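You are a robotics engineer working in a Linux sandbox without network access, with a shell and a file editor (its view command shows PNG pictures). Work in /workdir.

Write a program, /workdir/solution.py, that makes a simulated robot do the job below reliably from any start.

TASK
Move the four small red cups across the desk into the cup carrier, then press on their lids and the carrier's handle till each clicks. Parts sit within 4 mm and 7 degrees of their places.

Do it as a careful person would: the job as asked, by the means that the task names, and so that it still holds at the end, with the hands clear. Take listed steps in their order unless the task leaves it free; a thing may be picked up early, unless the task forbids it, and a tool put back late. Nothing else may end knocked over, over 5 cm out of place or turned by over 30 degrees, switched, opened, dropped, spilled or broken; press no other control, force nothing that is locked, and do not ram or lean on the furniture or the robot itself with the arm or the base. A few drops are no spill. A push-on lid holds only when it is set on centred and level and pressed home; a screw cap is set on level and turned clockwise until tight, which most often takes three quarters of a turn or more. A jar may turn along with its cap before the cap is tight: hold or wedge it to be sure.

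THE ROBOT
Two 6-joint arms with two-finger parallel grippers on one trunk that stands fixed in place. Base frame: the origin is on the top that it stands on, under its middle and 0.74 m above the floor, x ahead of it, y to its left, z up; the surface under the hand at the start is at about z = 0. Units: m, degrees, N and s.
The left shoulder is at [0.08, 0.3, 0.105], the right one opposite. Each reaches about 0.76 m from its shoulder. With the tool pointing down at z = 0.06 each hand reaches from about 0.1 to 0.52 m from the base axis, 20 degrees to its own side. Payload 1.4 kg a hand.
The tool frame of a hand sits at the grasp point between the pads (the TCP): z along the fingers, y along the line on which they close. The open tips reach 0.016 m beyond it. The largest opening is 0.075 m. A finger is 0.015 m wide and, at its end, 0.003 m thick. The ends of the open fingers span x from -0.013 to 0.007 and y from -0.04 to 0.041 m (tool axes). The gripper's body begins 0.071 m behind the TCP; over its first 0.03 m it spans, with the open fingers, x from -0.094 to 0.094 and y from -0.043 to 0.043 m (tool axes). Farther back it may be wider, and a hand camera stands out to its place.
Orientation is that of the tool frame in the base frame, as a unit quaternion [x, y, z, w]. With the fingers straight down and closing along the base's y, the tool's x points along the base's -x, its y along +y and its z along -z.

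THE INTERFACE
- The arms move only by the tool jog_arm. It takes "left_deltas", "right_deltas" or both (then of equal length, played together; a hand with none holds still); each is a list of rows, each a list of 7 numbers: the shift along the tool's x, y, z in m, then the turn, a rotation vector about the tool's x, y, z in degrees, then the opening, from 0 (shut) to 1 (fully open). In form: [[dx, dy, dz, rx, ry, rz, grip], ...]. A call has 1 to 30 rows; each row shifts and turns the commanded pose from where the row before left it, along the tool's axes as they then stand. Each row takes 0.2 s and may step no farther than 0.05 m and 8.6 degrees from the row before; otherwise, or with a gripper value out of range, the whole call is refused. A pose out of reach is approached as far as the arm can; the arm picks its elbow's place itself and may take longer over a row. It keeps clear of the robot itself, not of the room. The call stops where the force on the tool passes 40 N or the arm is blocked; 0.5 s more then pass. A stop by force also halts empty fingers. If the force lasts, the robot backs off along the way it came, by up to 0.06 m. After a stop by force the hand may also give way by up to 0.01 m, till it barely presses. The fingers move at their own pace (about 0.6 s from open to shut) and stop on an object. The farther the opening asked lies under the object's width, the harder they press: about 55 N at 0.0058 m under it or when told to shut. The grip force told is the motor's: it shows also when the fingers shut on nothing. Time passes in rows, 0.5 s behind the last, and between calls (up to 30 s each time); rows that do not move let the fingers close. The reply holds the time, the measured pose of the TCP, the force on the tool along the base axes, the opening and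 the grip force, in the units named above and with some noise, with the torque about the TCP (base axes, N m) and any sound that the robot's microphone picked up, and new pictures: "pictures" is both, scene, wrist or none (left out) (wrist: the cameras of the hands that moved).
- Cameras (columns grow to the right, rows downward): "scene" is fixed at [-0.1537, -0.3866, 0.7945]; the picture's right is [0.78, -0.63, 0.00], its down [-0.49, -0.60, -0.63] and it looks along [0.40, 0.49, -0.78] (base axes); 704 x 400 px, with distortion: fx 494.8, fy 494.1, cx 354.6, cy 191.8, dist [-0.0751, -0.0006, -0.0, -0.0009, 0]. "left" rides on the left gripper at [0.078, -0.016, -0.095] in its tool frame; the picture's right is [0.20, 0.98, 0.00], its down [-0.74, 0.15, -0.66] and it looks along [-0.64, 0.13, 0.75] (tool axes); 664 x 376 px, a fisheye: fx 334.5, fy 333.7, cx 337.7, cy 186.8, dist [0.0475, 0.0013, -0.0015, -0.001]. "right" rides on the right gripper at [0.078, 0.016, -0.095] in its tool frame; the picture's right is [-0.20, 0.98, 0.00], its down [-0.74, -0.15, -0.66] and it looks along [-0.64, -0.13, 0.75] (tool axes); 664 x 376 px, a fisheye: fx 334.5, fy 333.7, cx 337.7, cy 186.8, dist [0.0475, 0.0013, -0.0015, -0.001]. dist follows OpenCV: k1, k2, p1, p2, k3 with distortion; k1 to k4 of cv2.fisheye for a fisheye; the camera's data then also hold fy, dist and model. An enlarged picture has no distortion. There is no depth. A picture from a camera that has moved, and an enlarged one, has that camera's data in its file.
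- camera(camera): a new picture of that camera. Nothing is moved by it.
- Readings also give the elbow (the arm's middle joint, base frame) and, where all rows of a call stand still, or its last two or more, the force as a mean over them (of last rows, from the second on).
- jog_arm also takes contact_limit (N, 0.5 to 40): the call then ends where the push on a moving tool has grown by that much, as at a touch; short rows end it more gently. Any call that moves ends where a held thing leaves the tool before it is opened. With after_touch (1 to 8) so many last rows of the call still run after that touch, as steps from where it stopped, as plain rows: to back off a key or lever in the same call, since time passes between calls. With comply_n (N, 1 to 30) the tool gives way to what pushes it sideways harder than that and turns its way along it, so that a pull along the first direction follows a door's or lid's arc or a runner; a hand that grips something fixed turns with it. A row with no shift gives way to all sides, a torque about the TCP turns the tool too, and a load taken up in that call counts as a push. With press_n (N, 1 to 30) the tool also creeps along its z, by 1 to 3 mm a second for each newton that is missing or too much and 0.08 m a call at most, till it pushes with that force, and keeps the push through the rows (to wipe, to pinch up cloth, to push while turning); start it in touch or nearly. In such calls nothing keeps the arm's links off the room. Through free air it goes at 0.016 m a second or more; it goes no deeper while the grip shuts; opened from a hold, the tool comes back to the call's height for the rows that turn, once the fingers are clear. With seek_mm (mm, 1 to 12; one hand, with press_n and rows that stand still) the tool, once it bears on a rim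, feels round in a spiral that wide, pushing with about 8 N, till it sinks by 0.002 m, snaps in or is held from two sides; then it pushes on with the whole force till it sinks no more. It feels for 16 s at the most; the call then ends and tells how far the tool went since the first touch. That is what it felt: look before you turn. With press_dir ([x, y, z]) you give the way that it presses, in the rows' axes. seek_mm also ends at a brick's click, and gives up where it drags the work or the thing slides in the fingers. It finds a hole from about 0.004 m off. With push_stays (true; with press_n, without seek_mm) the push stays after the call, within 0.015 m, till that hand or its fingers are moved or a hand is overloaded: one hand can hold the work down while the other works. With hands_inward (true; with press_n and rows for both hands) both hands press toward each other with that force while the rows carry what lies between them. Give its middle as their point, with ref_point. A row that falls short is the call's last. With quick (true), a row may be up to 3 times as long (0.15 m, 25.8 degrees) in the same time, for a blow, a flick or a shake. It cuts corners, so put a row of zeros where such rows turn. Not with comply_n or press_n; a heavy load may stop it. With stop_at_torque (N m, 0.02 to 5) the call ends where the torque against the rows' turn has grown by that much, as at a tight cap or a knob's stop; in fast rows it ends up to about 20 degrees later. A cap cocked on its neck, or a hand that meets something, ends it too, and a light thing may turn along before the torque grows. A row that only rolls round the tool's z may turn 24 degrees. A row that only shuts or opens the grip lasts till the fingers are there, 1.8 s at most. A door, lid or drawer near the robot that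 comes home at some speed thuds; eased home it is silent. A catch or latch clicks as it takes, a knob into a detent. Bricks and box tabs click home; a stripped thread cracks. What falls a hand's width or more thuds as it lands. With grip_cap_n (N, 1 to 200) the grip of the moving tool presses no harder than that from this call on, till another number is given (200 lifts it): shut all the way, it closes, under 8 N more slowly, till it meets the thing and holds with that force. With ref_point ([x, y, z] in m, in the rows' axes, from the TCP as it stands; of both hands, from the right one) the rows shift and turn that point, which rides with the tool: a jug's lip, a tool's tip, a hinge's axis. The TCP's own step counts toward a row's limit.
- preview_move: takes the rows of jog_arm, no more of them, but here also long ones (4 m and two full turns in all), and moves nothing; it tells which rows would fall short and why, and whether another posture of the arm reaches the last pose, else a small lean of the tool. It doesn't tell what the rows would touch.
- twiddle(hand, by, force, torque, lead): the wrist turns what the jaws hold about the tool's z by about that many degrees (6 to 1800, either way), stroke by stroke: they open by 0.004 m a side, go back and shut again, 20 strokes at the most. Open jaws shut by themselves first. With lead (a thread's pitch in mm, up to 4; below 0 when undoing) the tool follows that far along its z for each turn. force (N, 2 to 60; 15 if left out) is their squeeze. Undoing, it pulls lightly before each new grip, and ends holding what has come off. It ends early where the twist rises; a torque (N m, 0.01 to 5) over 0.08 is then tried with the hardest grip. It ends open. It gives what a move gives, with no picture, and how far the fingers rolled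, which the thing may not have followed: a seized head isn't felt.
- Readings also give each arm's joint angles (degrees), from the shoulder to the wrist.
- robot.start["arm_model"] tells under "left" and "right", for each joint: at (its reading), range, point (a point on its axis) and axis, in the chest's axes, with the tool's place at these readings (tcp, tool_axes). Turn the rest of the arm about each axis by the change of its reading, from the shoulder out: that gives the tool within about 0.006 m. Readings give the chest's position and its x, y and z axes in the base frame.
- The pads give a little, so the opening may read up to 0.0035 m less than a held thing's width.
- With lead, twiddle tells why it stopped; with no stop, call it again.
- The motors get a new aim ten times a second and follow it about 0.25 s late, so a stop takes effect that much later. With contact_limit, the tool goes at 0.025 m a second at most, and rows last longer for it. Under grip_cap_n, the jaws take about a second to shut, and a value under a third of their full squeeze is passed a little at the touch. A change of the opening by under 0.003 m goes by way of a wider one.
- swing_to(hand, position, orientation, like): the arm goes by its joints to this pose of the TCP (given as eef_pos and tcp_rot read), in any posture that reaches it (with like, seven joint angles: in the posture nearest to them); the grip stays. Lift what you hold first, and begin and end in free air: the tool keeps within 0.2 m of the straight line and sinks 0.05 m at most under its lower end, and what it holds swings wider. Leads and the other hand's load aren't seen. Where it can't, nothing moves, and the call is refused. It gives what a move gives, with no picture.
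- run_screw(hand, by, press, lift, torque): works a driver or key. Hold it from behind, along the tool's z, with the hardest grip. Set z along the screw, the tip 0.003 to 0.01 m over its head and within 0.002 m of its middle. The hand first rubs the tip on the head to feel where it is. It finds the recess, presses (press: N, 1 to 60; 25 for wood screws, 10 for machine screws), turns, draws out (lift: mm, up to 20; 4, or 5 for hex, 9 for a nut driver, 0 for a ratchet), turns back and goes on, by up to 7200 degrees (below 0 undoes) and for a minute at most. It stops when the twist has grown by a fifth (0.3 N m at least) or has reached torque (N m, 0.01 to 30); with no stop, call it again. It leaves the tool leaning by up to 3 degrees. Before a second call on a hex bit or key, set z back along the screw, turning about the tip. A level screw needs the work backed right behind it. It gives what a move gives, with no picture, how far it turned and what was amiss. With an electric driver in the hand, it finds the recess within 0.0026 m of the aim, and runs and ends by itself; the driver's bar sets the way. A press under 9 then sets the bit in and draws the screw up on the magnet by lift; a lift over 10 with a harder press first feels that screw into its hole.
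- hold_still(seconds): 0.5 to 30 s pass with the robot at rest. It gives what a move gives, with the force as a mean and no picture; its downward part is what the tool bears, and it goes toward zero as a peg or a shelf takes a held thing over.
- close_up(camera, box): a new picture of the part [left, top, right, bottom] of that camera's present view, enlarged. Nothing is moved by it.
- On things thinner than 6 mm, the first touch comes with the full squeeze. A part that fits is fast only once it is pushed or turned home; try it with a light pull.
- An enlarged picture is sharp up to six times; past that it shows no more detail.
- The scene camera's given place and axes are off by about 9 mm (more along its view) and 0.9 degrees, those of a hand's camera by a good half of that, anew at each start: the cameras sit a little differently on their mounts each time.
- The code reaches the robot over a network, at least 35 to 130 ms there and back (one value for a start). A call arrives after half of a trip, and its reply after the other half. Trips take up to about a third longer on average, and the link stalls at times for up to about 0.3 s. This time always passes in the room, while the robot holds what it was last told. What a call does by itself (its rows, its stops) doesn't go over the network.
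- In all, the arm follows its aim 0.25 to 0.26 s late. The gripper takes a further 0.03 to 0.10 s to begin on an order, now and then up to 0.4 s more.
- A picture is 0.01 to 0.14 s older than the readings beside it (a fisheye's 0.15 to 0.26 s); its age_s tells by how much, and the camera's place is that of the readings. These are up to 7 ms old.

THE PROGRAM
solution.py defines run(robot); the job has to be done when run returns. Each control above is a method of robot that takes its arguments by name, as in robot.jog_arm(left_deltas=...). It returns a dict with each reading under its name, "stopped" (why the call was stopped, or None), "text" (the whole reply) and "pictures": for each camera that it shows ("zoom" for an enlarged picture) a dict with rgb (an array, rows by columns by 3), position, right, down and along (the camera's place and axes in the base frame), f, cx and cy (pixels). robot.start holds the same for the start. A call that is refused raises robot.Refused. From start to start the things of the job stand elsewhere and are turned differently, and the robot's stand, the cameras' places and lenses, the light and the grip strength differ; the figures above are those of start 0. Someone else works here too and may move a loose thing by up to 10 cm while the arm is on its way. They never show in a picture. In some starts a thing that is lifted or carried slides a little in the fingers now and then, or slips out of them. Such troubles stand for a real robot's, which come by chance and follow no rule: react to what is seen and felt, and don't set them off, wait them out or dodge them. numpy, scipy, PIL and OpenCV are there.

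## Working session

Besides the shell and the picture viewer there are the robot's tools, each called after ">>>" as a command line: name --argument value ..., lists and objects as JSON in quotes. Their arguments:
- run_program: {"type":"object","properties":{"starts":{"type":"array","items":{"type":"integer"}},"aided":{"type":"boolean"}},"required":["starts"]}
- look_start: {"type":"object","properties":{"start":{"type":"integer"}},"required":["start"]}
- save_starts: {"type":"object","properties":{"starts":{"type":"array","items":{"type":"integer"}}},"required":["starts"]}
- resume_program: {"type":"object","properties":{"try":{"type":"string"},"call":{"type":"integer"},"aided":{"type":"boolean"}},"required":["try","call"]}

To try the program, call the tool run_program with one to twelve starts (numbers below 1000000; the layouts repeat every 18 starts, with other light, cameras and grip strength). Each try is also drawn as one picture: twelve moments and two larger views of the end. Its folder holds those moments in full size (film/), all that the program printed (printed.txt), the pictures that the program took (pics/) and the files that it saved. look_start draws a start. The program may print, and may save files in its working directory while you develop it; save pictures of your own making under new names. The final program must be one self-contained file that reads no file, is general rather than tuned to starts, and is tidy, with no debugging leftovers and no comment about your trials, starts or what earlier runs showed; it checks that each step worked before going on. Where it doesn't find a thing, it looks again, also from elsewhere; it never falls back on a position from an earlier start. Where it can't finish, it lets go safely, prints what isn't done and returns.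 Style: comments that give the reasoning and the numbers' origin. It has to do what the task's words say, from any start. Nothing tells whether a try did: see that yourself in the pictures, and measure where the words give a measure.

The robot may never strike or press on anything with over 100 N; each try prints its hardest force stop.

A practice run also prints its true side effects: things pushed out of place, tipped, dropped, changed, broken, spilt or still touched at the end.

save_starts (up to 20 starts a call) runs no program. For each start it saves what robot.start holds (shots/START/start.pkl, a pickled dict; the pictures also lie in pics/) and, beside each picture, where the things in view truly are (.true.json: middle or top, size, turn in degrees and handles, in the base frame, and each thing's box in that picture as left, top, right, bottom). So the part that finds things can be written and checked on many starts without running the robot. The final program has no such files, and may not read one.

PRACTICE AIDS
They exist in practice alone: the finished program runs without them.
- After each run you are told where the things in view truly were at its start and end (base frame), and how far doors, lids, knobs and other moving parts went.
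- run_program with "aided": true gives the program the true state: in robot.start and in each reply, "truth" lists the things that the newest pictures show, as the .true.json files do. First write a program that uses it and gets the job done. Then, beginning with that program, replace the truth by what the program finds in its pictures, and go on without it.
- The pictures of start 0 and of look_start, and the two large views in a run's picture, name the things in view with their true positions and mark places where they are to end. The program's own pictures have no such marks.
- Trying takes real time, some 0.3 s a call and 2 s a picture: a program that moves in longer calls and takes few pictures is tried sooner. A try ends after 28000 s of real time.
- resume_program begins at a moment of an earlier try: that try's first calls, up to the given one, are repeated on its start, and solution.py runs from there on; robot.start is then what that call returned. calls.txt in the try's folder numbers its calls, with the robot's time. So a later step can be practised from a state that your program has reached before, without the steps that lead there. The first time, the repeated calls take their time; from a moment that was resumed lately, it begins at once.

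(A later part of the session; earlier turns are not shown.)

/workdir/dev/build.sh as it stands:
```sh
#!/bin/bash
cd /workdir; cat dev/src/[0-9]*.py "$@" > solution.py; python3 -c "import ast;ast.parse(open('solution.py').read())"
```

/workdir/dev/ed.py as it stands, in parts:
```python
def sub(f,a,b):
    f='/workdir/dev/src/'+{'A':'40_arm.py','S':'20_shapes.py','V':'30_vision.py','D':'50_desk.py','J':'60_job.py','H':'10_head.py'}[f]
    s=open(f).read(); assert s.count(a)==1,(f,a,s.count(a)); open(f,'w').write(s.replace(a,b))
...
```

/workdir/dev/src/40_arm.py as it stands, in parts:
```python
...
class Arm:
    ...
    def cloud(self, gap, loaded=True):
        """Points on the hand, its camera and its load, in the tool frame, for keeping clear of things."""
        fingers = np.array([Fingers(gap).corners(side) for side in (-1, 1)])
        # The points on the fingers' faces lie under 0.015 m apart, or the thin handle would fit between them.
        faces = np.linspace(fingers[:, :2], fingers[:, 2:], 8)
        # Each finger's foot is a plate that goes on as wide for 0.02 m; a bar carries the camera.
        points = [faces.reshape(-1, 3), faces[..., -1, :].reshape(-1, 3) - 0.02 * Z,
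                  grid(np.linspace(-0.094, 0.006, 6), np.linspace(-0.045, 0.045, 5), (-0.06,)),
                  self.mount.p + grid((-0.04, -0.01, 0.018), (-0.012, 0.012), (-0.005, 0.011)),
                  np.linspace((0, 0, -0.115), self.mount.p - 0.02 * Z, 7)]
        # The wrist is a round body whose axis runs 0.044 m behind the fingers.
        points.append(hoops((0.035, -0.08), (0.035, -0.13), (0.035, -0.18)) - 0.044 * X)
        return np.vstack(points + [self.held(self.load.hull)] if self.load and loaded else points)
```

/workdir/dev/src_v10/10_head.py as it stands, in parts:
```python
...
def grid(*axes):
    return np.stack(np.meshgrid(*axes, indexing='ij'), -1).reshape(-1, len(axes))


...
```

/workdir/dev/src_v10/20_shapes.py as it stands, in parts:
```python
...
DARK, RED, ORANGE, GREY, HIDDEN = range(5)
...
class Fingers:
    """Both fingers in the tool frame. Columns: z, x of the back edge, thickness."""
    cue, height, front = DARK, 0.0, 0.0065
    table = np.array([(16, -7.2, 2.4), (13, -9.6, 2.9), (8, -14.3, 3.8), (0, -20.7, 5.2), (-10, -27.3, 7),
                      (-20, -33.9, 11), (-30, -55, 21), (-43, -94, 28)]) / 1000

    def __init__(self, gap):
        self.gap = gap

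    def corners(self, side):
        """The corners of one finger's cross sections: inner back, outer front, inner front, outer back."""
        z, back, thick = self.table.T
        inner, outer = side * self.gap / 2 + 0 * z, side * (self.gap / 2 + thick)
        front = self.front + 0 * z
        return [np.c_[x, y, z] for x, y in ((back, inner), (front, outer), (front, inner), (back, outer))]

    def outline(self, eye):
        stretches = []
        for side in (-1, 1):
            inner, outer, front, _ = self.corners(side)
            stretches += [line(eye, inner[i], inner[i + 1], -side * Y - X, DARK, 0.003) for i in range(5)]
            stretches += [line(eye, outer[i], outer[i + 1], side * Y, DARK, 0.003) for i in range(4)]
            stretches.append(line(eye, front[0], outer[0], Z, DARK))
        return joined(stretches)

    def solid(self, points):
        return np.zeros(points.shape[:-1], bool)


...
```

```bash
cd /workdir/dev; cat src/50_desk.py; cat t44.py
```

```text
# ---------------------------------------------------------------------------------------- desk

class Desk:
    """What is known of the things on the desk, and the ways and grasps that keep clear of them."""
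    area = (-0.02, 0.62, -0.30, 0.58)          # what the arms can reach of it: x, x, y, y
    robot = [(0, 0, 0.055, 1.0), (0.06, 0.3, 0.05, 0.2), (0.06, -0.3, 0.05, 0.2)]    # mast and arms' feet

    def __init__(self):
        self.carrier, self.at, self.home = Carrier(), None, None
        self.loose = {CUP: [], LID: [], HANDLE: []}
        self.tried = []                        # tool poses of the grasps so far; one that failed is shunned
        self.vacant = []                       # places where a close look did not show the expected thing

    def fixtures(self, points):
        """Distance to the leaflet and to the next kit, which stand fixed about the carrier's first place.

        The leaflet is a sloping board 0.42 m wide whose foot is 0.21 m behind the carrier; the next
        kit's parts, up to 0.055 m high, begin 0.31 m to its right.
        """
        x, y, z = np.moveaxis(points - self.home * (1, 1, 0), -1, 0)
        leaflet = np.maximum((0.21 + 0.5 * z - x) * 0.89, np.abs(y - 0.015) - 0.22)
        return np.minimum(leaflet, np.max([y + 0.31, -0.06 - x, z - 0.055], 0))

    def may_hold(self, shape, point, eye):
        """Whether a loose thing can stand there in sight: not in the carrier, the robot or the leaflet."""
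        # A seated part looks much like a loose one that lies farther off behind it.
        middle = point + shape.height / 2 * Z
        sight = middle + np.arange(0, 0.3, 0.004)[:, None] * unit(eye - middle)
        if self.carrier.solid(self.at.inverse()(sight)).any():
            return False
        within = self.at.inverse()(point)
        if np.abs(within[:2]).max() < self.carrier.radius + 0.012:
            return within[2] > 0.008
        return (all(length(point[:2] - post[:2]) > post[2] + 0.015 for post in self.robot)
                and self.fixtures(point * (1, 1, 0)) > 0)

    def note(self, view, shape, area=None, z=MAT, trusted=True):
        """Enters the things of this shape that the view shows at about that height, and returns them."""
        yaws = np.arange(0, 180, 20) * DEG if shape is HANDLE else (0,)
        # In a small area that is searched from close by, a poorer match is no chance match.
        found = view.find(shape, area or self.area, z, yaws, 0.8 if area else 1)
        found = [pose for pose in found if self.may_hold(shape, pose.p, view.pose.p)]
        for pose in found:
            same = [old for old in self.loose[shape] if length((old.p - pose.p)[:2]) < 0.045]
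            if trusted or not same:
                self.loose[shape] = [old for old in self.loose[shape] if old not in same] + [pose]
        return found

    def note_all(self, view, trusted=True):
        for shape in self.loose:
            if self.carrier.empty(shape):
                self.note(view, shape, trusted=trusted)

    def lacks(self, shape):
        """Whether fewer loose things are known than are needed; one at a place found vacant does not count."""
        known = sum(all(length((pose.p - place)[:2]) > 0.02 for place in self.vacant) for pose in self.loose[shape])
        return known < len(self.carrier.empty(shape))

    def forget(self, shape, point):
        self.loose[shape] = [old for old in self.loose[shape] if length((old.p - point)[:2]) > 0.045]

    def posts(self, without=None):
        """Everything in the way as upright cylinders (x, y, radius, top), but for what stands at a point."""
        things = [(shape, pose) for shape, poses in self.loose.items() for pose in poses]
        posts = list(self.robot)
        if self.at:
            things += [(shape, self.at @ Pose(place)) for shape, place in self.carrier.parts]
            plate = self.at(grid(*[(-0.047, 0, 0.047)] * 2, (0,)))
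            posts += [(*p[:2], 0.04, MAT + self.carrier.height) for p in plate]
        for shape, pose in things:
            if without is not None and length((pose.p - without)[:2]) < 0.03:
                continue
            if shape is HANDLE:
                row = pose(grid(np.linspace(-0.03, 0.03, 7), (0,), (0,)))
                posts += [(*p[:2], 0.008, pose.p[2] + shape.height) for p in row]
            else:
                posts.append((*pose.p[:2], shape.radius, pose.p[2] + shape.height))
        return np.array(posts)

    def clearance(self, points, without=None):
        posts = self.posts(without)
        beside = length(points[:, None, :2] - posts[:, :2]) - posts[:, 2]
        above = points[:, 2:] - posts[:, 3]
        gaps = np.where((beside > 0) & (above > 0), np.hypot(beside, above), np.maximum(beside, above))
        return min(gaps.min(), self.fixtures(points).min()) if self.at else gaps.min()

    def route(self, arm, goal):
        """Corners of a way up, across and down to the goal: the shortest that clears everything by 0.02 m."""
        start, cloud, options = arm.pose, arm.cloud(arm.gap), []
        middle = arm.between(start, goal, 0.5)
        outward = turn(arm.bearing(middle.p) * Z) @ X
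        lowest = max(start.p[2], goal.p[2])
        for top in np.arange(lowest, max(lowest, 0.23) + 0.005, 0.02):
            for bow in (0, -0.05, -0.1, 0.05, 0.1):
                corners = [start, middle.moved(bow * outward), goal] if bow else [start, goal]
                try:
                    corners = [arm.reachable(pose.moved((top - pose.p[2]) * Z), arm.angles)[0] for pose in corners]
                    legs = list(zip(corners, corners[1:]))
                    poses = [arm.reachable(arm.between(a, b, share), arm.angles)[0]
                             for a, b in legs for share in np.linspace(0, 1, 13)]
                except Setback:
                    continue
                clear = min(self.clearance(pose(cloud)) for pose in poses)
                cost = sum(length(b.p - a.p) for a, b in legs) + 2 * top + 30 * max(0.02 - clear, 0)
                options.append((cost, corners))
                if clear >= 0.02:
                    break
            if options and clear >= 0.02:
                break
        if not options:
            raise Setback(f'the {arm.side} hand has no way to {goal.p.round(3)}')
        corners = min(options, key=lambda option: option[0])[1]
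        # A rise or a descent of a few millimetres is made on the way across.
        return corners[int(corners[0].p[2] - start.p[2] < 0.004):-1] + [corners[-1]] * int(
            corners[-1].p[2] - goal.p[2] > 0.004) + [goal]

    def grasps(self, arm, thing, seat):
        """The ways in which this arm can hold the thing and bring it to its seat, best first.

        Each is a cost, about 1 for each millimetre of room that is lacking, and the tool's pose in the
        thing's frame.
        """
        shape, bearing = seat.shape, arm.bearing(thing.p)
        cloud, options, frame = arm.cloud(arm.opening, loaded=False), [], gripping_frame(shape, thing)
        yaws = (0, np.pi) if shape is HANDLE else bearing + np.arange(-90, 91, 15) * DEG
        # Leaning adds reach; low over the desk, more than 30 degrees would bring the camera down on things.
        for pitch, yaw in grid(range(0, 41 if shape is HANDLE else 31, 5), yaws):
            hold = pinch(shape, yaw, pitch * DEG)
            tool = frame @ hold
            clear = min(self.clearance(tool(cloud) + rise * Z, thing.p) for rise in (0, 0.03))
            aside = np.arccos(np.cos(heading(-tool.R[:, 0]) - bearing)) / DEG
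            # On a lid that lies aslant the closing line should be level, or a finger lands on the mat.
            slant = abs(tool.R[2, 1]) / DEG
            cost = abs(pitch - 14) / 5 + aside / 30 + slant / 2 + 1000 * max(0.015 - clear, 0)
            # A grasp within 0.02 m and 12 degrees of one that was tried is much the same one.
            cost += 3 * sum(length(tool.less(old) / np.repeat((0.02, 12 * DEG), 3)) < 1 for old in self.tried)
            options.append((cost, hold, pitch * DEG))
        # The robot stops an arm that passes within 0.11 m of the mast, or reaches that near the other's foot.
        room = min(length(np.linspace(arm.base, thing.p, 20)[:, :2]).min() - 0.115,
                   length((thing.p - arm.base * (1, -1, 1))[:2]) - 0.18)
        for cost, hold, pitch in sorted(options, key=lambda option: option[0]):
            poses = leeway(frame @ hold)
            if shape is not HANDLE:
                place = self.at(seat.place) + (shape.entry + 0.015) * Z
                poses.append(Pose(place) @ pinch(shape, arm.bearing(place), pitch - 2 * DEG))
            if all(arm.solve(pose, fold=arm.folded - 4 * DEG) is not None for pose in poses):
                yield cost + 300 * max(-room, 0), hold


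def around(point, reach):
    return point[0] - reach, point[0] + reach, point[1] - reach, point[1] + reach


def leeway(tool):
    """The poses that a grasp may take: it begins higher up, its aim sinks, and closer looks shift it."""
    return [tool.moved(shift) for shift in (0.03 * Z, *grid((-0.004, 0.004), (-0.004, 0.004), (-0.009,)))]


def gripping_frame(shape, thing):
    """A thing's pose; for a round one without its spin, which the camera cannot see."""
    return thing if shape is HANDLE else Pose(thing.p, turn(swing(Z, thing.R[:, 2])))


def pinch(shape, yaw, pitch):
    """The tool's pose in the frame of a thing that it holds."""
    if shape is CUP:
        # The rim is the widest part; it lies 23 mm above the fingertips, which leaves it room to slide.
        point, height = np.array([-0.006, 0, -0.007]), CUP.height
    elif shape is LID:
        # The skirt is only 6 mm high, so the tips go down to the desk; they touch 3 mm before they seem to.
        point, height = np.array([0, 0, 0.013]), 0.003 + 0.003 * np.cos(pitch) + 0.0055 * np.sin(pitch)
    else:
        # The pads lie across both bars of the loop, so that it cannot swing.
        point, height = np.array([-0.004, 0, 0]), 0.083
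    axes = pointing(yaw, pitch)
    return Pose(height * Z - axes @ point, axes)


from lib import *
import sys
old={}; exec(open('final_036.py').read(),old)
def exact(side,gap=0.075):
    T=np.array([(16,-7,2.5),(0,-21,3.5),(-10,-31,4),(-20,-42,5),(-30,-53,8),(-40,-65,11),(-50,-94,15),(-58,-94,17.5),(-68,-94,17.5)])/1e3
    P=[(x,s*(gap/2+f*t),z) for z,b,t in T for x in np.linspace(b,0.0065,20) for s in (-1,1) for f in (0,1)]
    y=-0.016 if side=='left' else 0.016
    return np.vstack([P,grid(np.linspace(-0.094,0,16),np.linspace(-0.043,0.043,15),(-0.071,)),np.linspace((-0.02,0,-0.116),(0.065,y,-0.116),16),
        [(x,y+dy,z) for x,z in ((0.078,-0.1),(0.085,-0.11),(0.093,-0.118),(0.07,-0.11),(0.062,-0.118)) for dy in (-0.013,0,0.013)],hoops((0.032,-0.09),(0.032,-0.14))-0.048*X])
class R: start=start(8)
rng=np.random.default_rng(0)
for name,ns in (('old',old),('new',globals())):
  rng=np.random.default_rng(0); out=[]
  for k in range(14):
    P=ns['Pose']; J=ns['Job'](R); d=J.desk; n=lambda s: rng.normal(0,s,3)*(1,1,0.5)
    d.at=P(np.array((0.275,0.045,MAT))+n(0.002),turn(np.pi/2*Z)); d.home=d.at.p
    for s in d.carrier.seats[:4]: s.filled=True
    for s in d.carrier.seats[4:][:k%4]: s.filled=True
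    H=P((0.415,0.045,0.012),turn(np.pi/2*Z)); L=P((0.439,-0.038,0.01))
    d.loose[ns['HANDLE']]=[H.moved(n(0.004))]; d.loose[ns['LID']]=[L.moved(n(0.003))]
    try: arm,thing,seat=J.choose(ns['LID'])
    except Exception as e: print(e); continue
    hold=next(d.grasps(arm,thing,seat))[1]; tool=L@hold
    d.loose[ns['HANDLE']]=[H]; d.at=P((0.275,0.045,MAT),turn(np.pi/2*Z)); d.home=d.at.p
    out.append((arm.side[0],round(heading(-tool.R[:,0])/DEG),round(np.arccos(-tool.R[2,2])/DEG),round(1e3*d.clearance(tool(exact(arm.side)),L.p))))
  print(name,out)
```

```bash
cd /workdir/dev; cp -r src src_v11; cat ed.py; cat lib.py | head -30; python3 - <<'E'
from ed import *
sub('A','''        fingers = np.array([Fingers(gap).corners(side) for side in (-1, 1)])
        # The points on the fingers' faces lie under 0.015 m apart, or the thin handle would fit between them.
        faces = np.linspace(fingers[:, :2], fingers[:, 2:], 8)
        # Each finger's foot is a plate that goes on as wide for 0.02 m; a bar carries the camera.
        points = [faces.reshape(-1, 3), faces[..., -1, :].reshape(-1, 3) - 0.02 * Z,
                  grid(np.linspace(-0.094, 0.006, 6), np.linspace(-0.045, 0.045, 5), (-0.06,)),
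''','''        # The points on the fingers' faces lie under 0.015 m apart, or the thin handle would fit between them.
        fingers = [(x, side * (gap / 2 + y), z) for z, back, thick in Fingers.bulk
                   for x in np.linspace(back, Fingers.front, 8) for y in (0, thick) for side in (-1, 1)]
        # Then come the gripper's body, the camera and the bar that carries it.
        points = [fingers, grid(np.linspace(-0.094, 0.006, 8), np.linspace(-0.043, 0.043, 7), (-0.068,)),
''')
sub('S','''                      (-20, -33.9, 11), (-30, -55, 21), (-43, -94, 28)]) / 1000
''','''                      (-20, -33.9, 11), (-30, -55, 21), (-43, -94, 28)]) / 1000
    bulk = np.array([(16, -7, 2.5), (8, -14, 3), (0, -21, 4), (-10, -31, 5), (-20, -42, 6), (-30, -53, 9),
                     (-40, -65, 12), (-50, -94, 16), (-66, -94, 18)]) / 1000
''')
E
./build.sh dev/debug.py; time python3 t44.py
```

```text
def sub(f,a,b):
    f='/workdir/dev/src/'+{'A':'40_arm.py','S':'20_shapes.py','V':'30_vision.py','D':'50_desk.py','J':'60_job.py','H':'10_head.py'}[f]
    s=open(f).read(); assert s.count(a)==1,(f,a,s.count(a)); open(f,'w').write(s.replace(a,b))
def cut(f,a,b,new):
    """replace from the start of a up to the start of b"""
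    f='/workdir/dev/src/'+{'A':'40_arm.py','S':'20_shapes.py','V':'30_vision.py','D':'50_desk.py','J':'60_job.py','H':'10_head.py'}[f]
    s=open(f).read(); assert s.count(a)==1,(f,a,s.count(a)); i=s.index(a); j=s.index(b,i+1); open(f,'w').write(s[:i]+new+s[j:])
import glob,os,pickle,json,time
_d=os.path.dirname(os.path.abspath(__file__))
exec(''.join(open(f).read() for f in sorted(glob.glob(_d+'/src/[0-9]*.py'))))
np.set_printoptions(precision=1,suppress=True,linewidth=200)
def png(f):
    d=json.load(open(f[:-4]+'.json')); d['rgb']=cv2.imread(f)[...,::-1].copy(); return d
def start(s): return pickle.load(open(f'{_d}/../shots/{s}/start.pkl','rb'))
def truth(s,name):
    T={}
    for c in ['scene','left','right']:
        for t in json.load(open(f'{_d}/../shots/{s}/pics/000_{c}.true.json'))['things']: T[(t['name'],tuple(t['centre']))]=t
    return [t for t in T.values() if name in t['name']]
def overlay(view,items,k=2):
    im=cv2.resize(view.rgb[...,::-1],None,fx=k,fy=k,interpolation=cv2.INTER_CUBIC).clip(0,255)
    im=(255*(im/255.)**0.65).astype(np.uint8)
    h=cv2.resize(view.cues[...,HIDDEN].astype(np.uint8),None,fx=k,fy=k,interpolation=cv2.INTER_NEAREST)
    cv2.drawContours(im,cv2.findContours(h,cv2.RETR_LIST,cv2.CHAIN_APPROX_SIMPLE)[0],-1,(255,0,255),1)
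    for shape,pose in items:
        P,N,C=view.outline(shape,pose); off,sc,found,shown=view.edges(P,N,C,2)
        for u,o,f,s in zip(view.pixels(P),off,found,shown):
            if s and np.abs(u).max()<1e4: cv2.circle(im,tuple(int(v) for v in ((u+0.5)*k-0.5)*8),9,(0,255,0) if f and abs(o)<1 else (0,255,255),-1,cv2.LINE_AA,3)
    return im
def rundir(n): n=str(n).split(":")+["*"]; return glob.glob(f"{_d}/../runs/{int(n[0]):03d}_start{n[1]}")[0]
def views(n):
    out={}
    for v in pickle.load(open(rundir(n)+'/views.pkl','rb')):
        if v['n'] in out:
            out[v['n']].fits+=[(f[0],Pose(f[1],f[2]),Pose(f[5],f[6])) for f in v['fits']]; continue
        V=View(dict(v['pic'],rgb=cv2.imdecode(v['jpg'],1)),Pose(v['p'],v['R'])); V.mask=np.unpackbits(v['hidden'])[:V.rgb[...,0].size].reshape(V.rgb.shape[:2])
        V.fits=[(f[0],Pose(f[1],f[2]),Pose(f[5],f[6])) for f in v['fits']]; out[v['n']]=V
old [('l', -56, 25, 7), ('l', -57, 25, 6), ('l', -57, 25, 7), ('l', -57, 25, 1), ('l', -56, 25, 7), ('l', -57, 25, 6), ('l', -57, 25, 6), ('l', -57, 20, 8), ('l', -56, 20, 9), ('l', -57, 30, -4), ('l', -57, 25, 6), ('l', -57, 25, 1), ('l', -57, 30, -4), ('l', -57, 20, 8)]
new [('l', -56, 20, 9), ('r', 110, 30, 12), ('l', -57, 20, 9), ('l', -57, 20, 9), ('l', -56, 20, 9), ('l', -57, 20, 8), ('l', -57, 20, 8), ('l', -57, 15, 11), ('r', -10, 10, 4), ('r', 109, 30, 12), ('l', -57, 20, 8), ('l', -57, 20, 8), ('l', -57, 20, 8), ('l', -57, 20, 8)]
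real	0m15.065s
user	0m14.919s
sys	0m0.081s
```

```bash
cd /workdir/dev; python3 - <<'E'
from ed import *
sub('S','''    """Both fingers in the tool frame. Columns: z, x of the back edge, thickness."""
    cue, height, front = DARK, 0.0, 0.0065
''','''    """Both fingers in the tool frame, as cross sections: z, x of the back edge, thickness.

    The table is their outline as the hand's camera sees it, ample toward the foot to mask them;
    the bulk is their size as seen from the side, for keeping them clear of things.
    """
    cue, height, front = DARK, 0.0, 0.0065
''')
E
./build.sh dev/debug.py; cat debug.py | head -80
```

```text
# ---- development wrapper ----
import pickle as _pk, traceback as _tb, sys as _sys, time as _time
_f = open('log.txt', 'w'); _V = []; _N = [0]; _JOB = []; _CALLS = []
def _fmt(x): return str(np.round(x, 1).tolist()).replace(' ', '') if isinstance(x, np.ndarray) else str(x)
def P(*a): print(*map(_fmt, a), file=_f, flush=True)
def _who(n=2):
    out = []; f = _sys._getframe(n)
    while f and len(out) < 2:
        nm = f.f_code.co_name
        if nm[0] not in '_<' and nm not in ('jog', 'snapshot', 'run', 'wait', 'best'): out.append(nm)
        f = f.f_back
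    return '<'.join(out)
class _Proxy:
    def __init__(s, r): s._r = r; s.start = r.start; s.Refused = r.Refused
    def __getattr__(s, name):
        def _call(**k):
            r = getattr(s._r, name)(**k); _N[0] += 1; _CALLS.append((name, k, {a: b for a, b in r.items() if a != 'pictures'}))
            side = 'right' if 'right_deltas' in k or k.get('camera') == 'right' else 'left'
            extra = [l for l in r['text'].split('\n') if l and not l.startswith(('left_', 'right_', 'chest', 'time', 'left joints', 'right joints'))]
            if name == 'jog_arm':
                P(f'#{_N[0]}', r['time'], side[0], _who(), f'n{len(k[side + "_deltas"])}', np.array(r[side + '_eef_pos']) * 1e3, 'F', np.array(r[side + '_contact_force']), 'gap %.1f %.0fN' % (r[side + '_finger_gap'] * 1e3, r[side + '_gripper_force']),
                  *[f'{a}={b}' for a, b in k.items() if not a.endswith(('deltas', 'dir'))], r['stopped'] or '', *extra)
            elif name not in ('camera', 'close_up'): P(f'#{_N[0]}', name, *extra)
            return r
        return _call
_vi = View.__init__
def _init(s, picture, pose):
    _vi(s, picture, pose); s.n = _N[0]; s.pic = picture; s.fits = []; _flush(); _V.append(s)
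View.__init__ = _init
_fit = View.fit
def _myfit(s, shape, guess, spread, search=0.0, axes=np.eye(3)):
    p = _fit(s, shape, guess, spread, search, axes); w = _who()
    if not w.startswith('find') or p.support > shape.support:
        P(f'   v{s.n}', w, getattr(shape, 'name', 0) or (f'held{shape.scale[1]:.3f}' if hasattr(shape, 'scale') else 'fingers'), p.p * 1e3, 'd', (p.p - guess.p) * 1e3, 'tilt', swing(Z, p.R[:, 2])[:2] / DEG, 'yaw %.1f' % (heading(p.R[:, 0]) / DEG), 'sup %.2f/%.2f seen %.2f' % (p.support, p.merit, p.seen), 'sd', p.spread[:3] * 1e3)
        Pn, Nn, Cn = s.outline(shape, p); off, sc, found, shown = s.edges(Pn, Nn, Cn, 2)
        s.fits.append((type(shape).__name__, p.p, p.R, s.pixels(Pn)[shown], (found & (np.abs(off) < 1))[shown], guess.p, guess.R))
    return p
View.fit = _myfit
_DUMP = []
def _flush():
    while _V:
        v = _V.pop(0)
        if not v.fits and (not v.n or v.pic is _JOB[0].robot.start['pictures']['scene']): continue
        _DUMP.append(dict(n=v.n, pic={k: x for k, x in v.pic.items() if k != 'rgb'}, jpg=cv2.imencode('.png', v.pic['rgb'])[1], p=v.pose.p, R=v.pose.R, fits=v.fits, hidden=np.packbits(v.cues[..., HIDDEN] > 0)))
_mv = Arm.move
def _move(s, *c, **k):
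    _mv(s, *c, **k); e = c[-1]
    _f.seek(_f.tell() - 1); P(' err', (s.pose.p - e.p) * 1e3, 'rot', turn_vector(s.pose.R @ e.R.T) / DEG, *(['off', _JOB[0].offset() * 1e3] if s.load and length(_JOB[0].offset()) < 0.05 else []))
Arm.move = _move
_nd = Arm.nudge
def _nudge(s, e, J):
    _nd(s, e, J); _f.seek(_f.tell() - 1); P(' e', length(e[:2]).round(1), length(e).round(1), 'went', s.went / DEG)
Arm.nudge = _nudge
def _sb(s, *a):
    Exception.__init__(s, *a)
    if _who().split('<')[0] != 'reachable' or 'route' not in _who(): P('!!', *a, _who())
Setback.__init__ = _sb
_ji = Job.__init__
def _jinit(s, robot): _ji(s, robot); _JOB.append(s)
Job.__init__ = _jinit
_run = run
def run(robot):
    t = _time.process_time()
    try: _run(_Proxy(robot))
    except BaseException: P(*[l.strip() for l in _tb.format_exc().splitlines() if not l.startswith('    ')][-5:]); print(_tb.format_exc().splitlines()[-1])
    finally:
        _flush(); _pk.dump(_DUMP, open('views.pkl', 'wb')); _pk.dump(({a: b for a, b in robot.start.items() if a != 'pictures'}, _CALLS), open('calls.pkl', 'wb'))
        for a in (_JOB[0].left, _JOB[0].right): P(a.side, 'bend', a.bend / DEG, 'offset', a.offset * 1e3, 'mount', a.mount.p * 1e3, 'clicks', a.clicks, 'fric', a.friction)
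        P('cpu', round(_time.process_time() - t), 'calls', _N[0])
_print = print
def print(*a, **k):
    e = _sys.exc_info()[1]
    if e is not None and not isinstance(e, Setback): P('!! EXC', *[l.strip() for l in _tb.format_exc().splitlines() if not l.startswith('    ')][-5:])
    _print(*a, **k)
```

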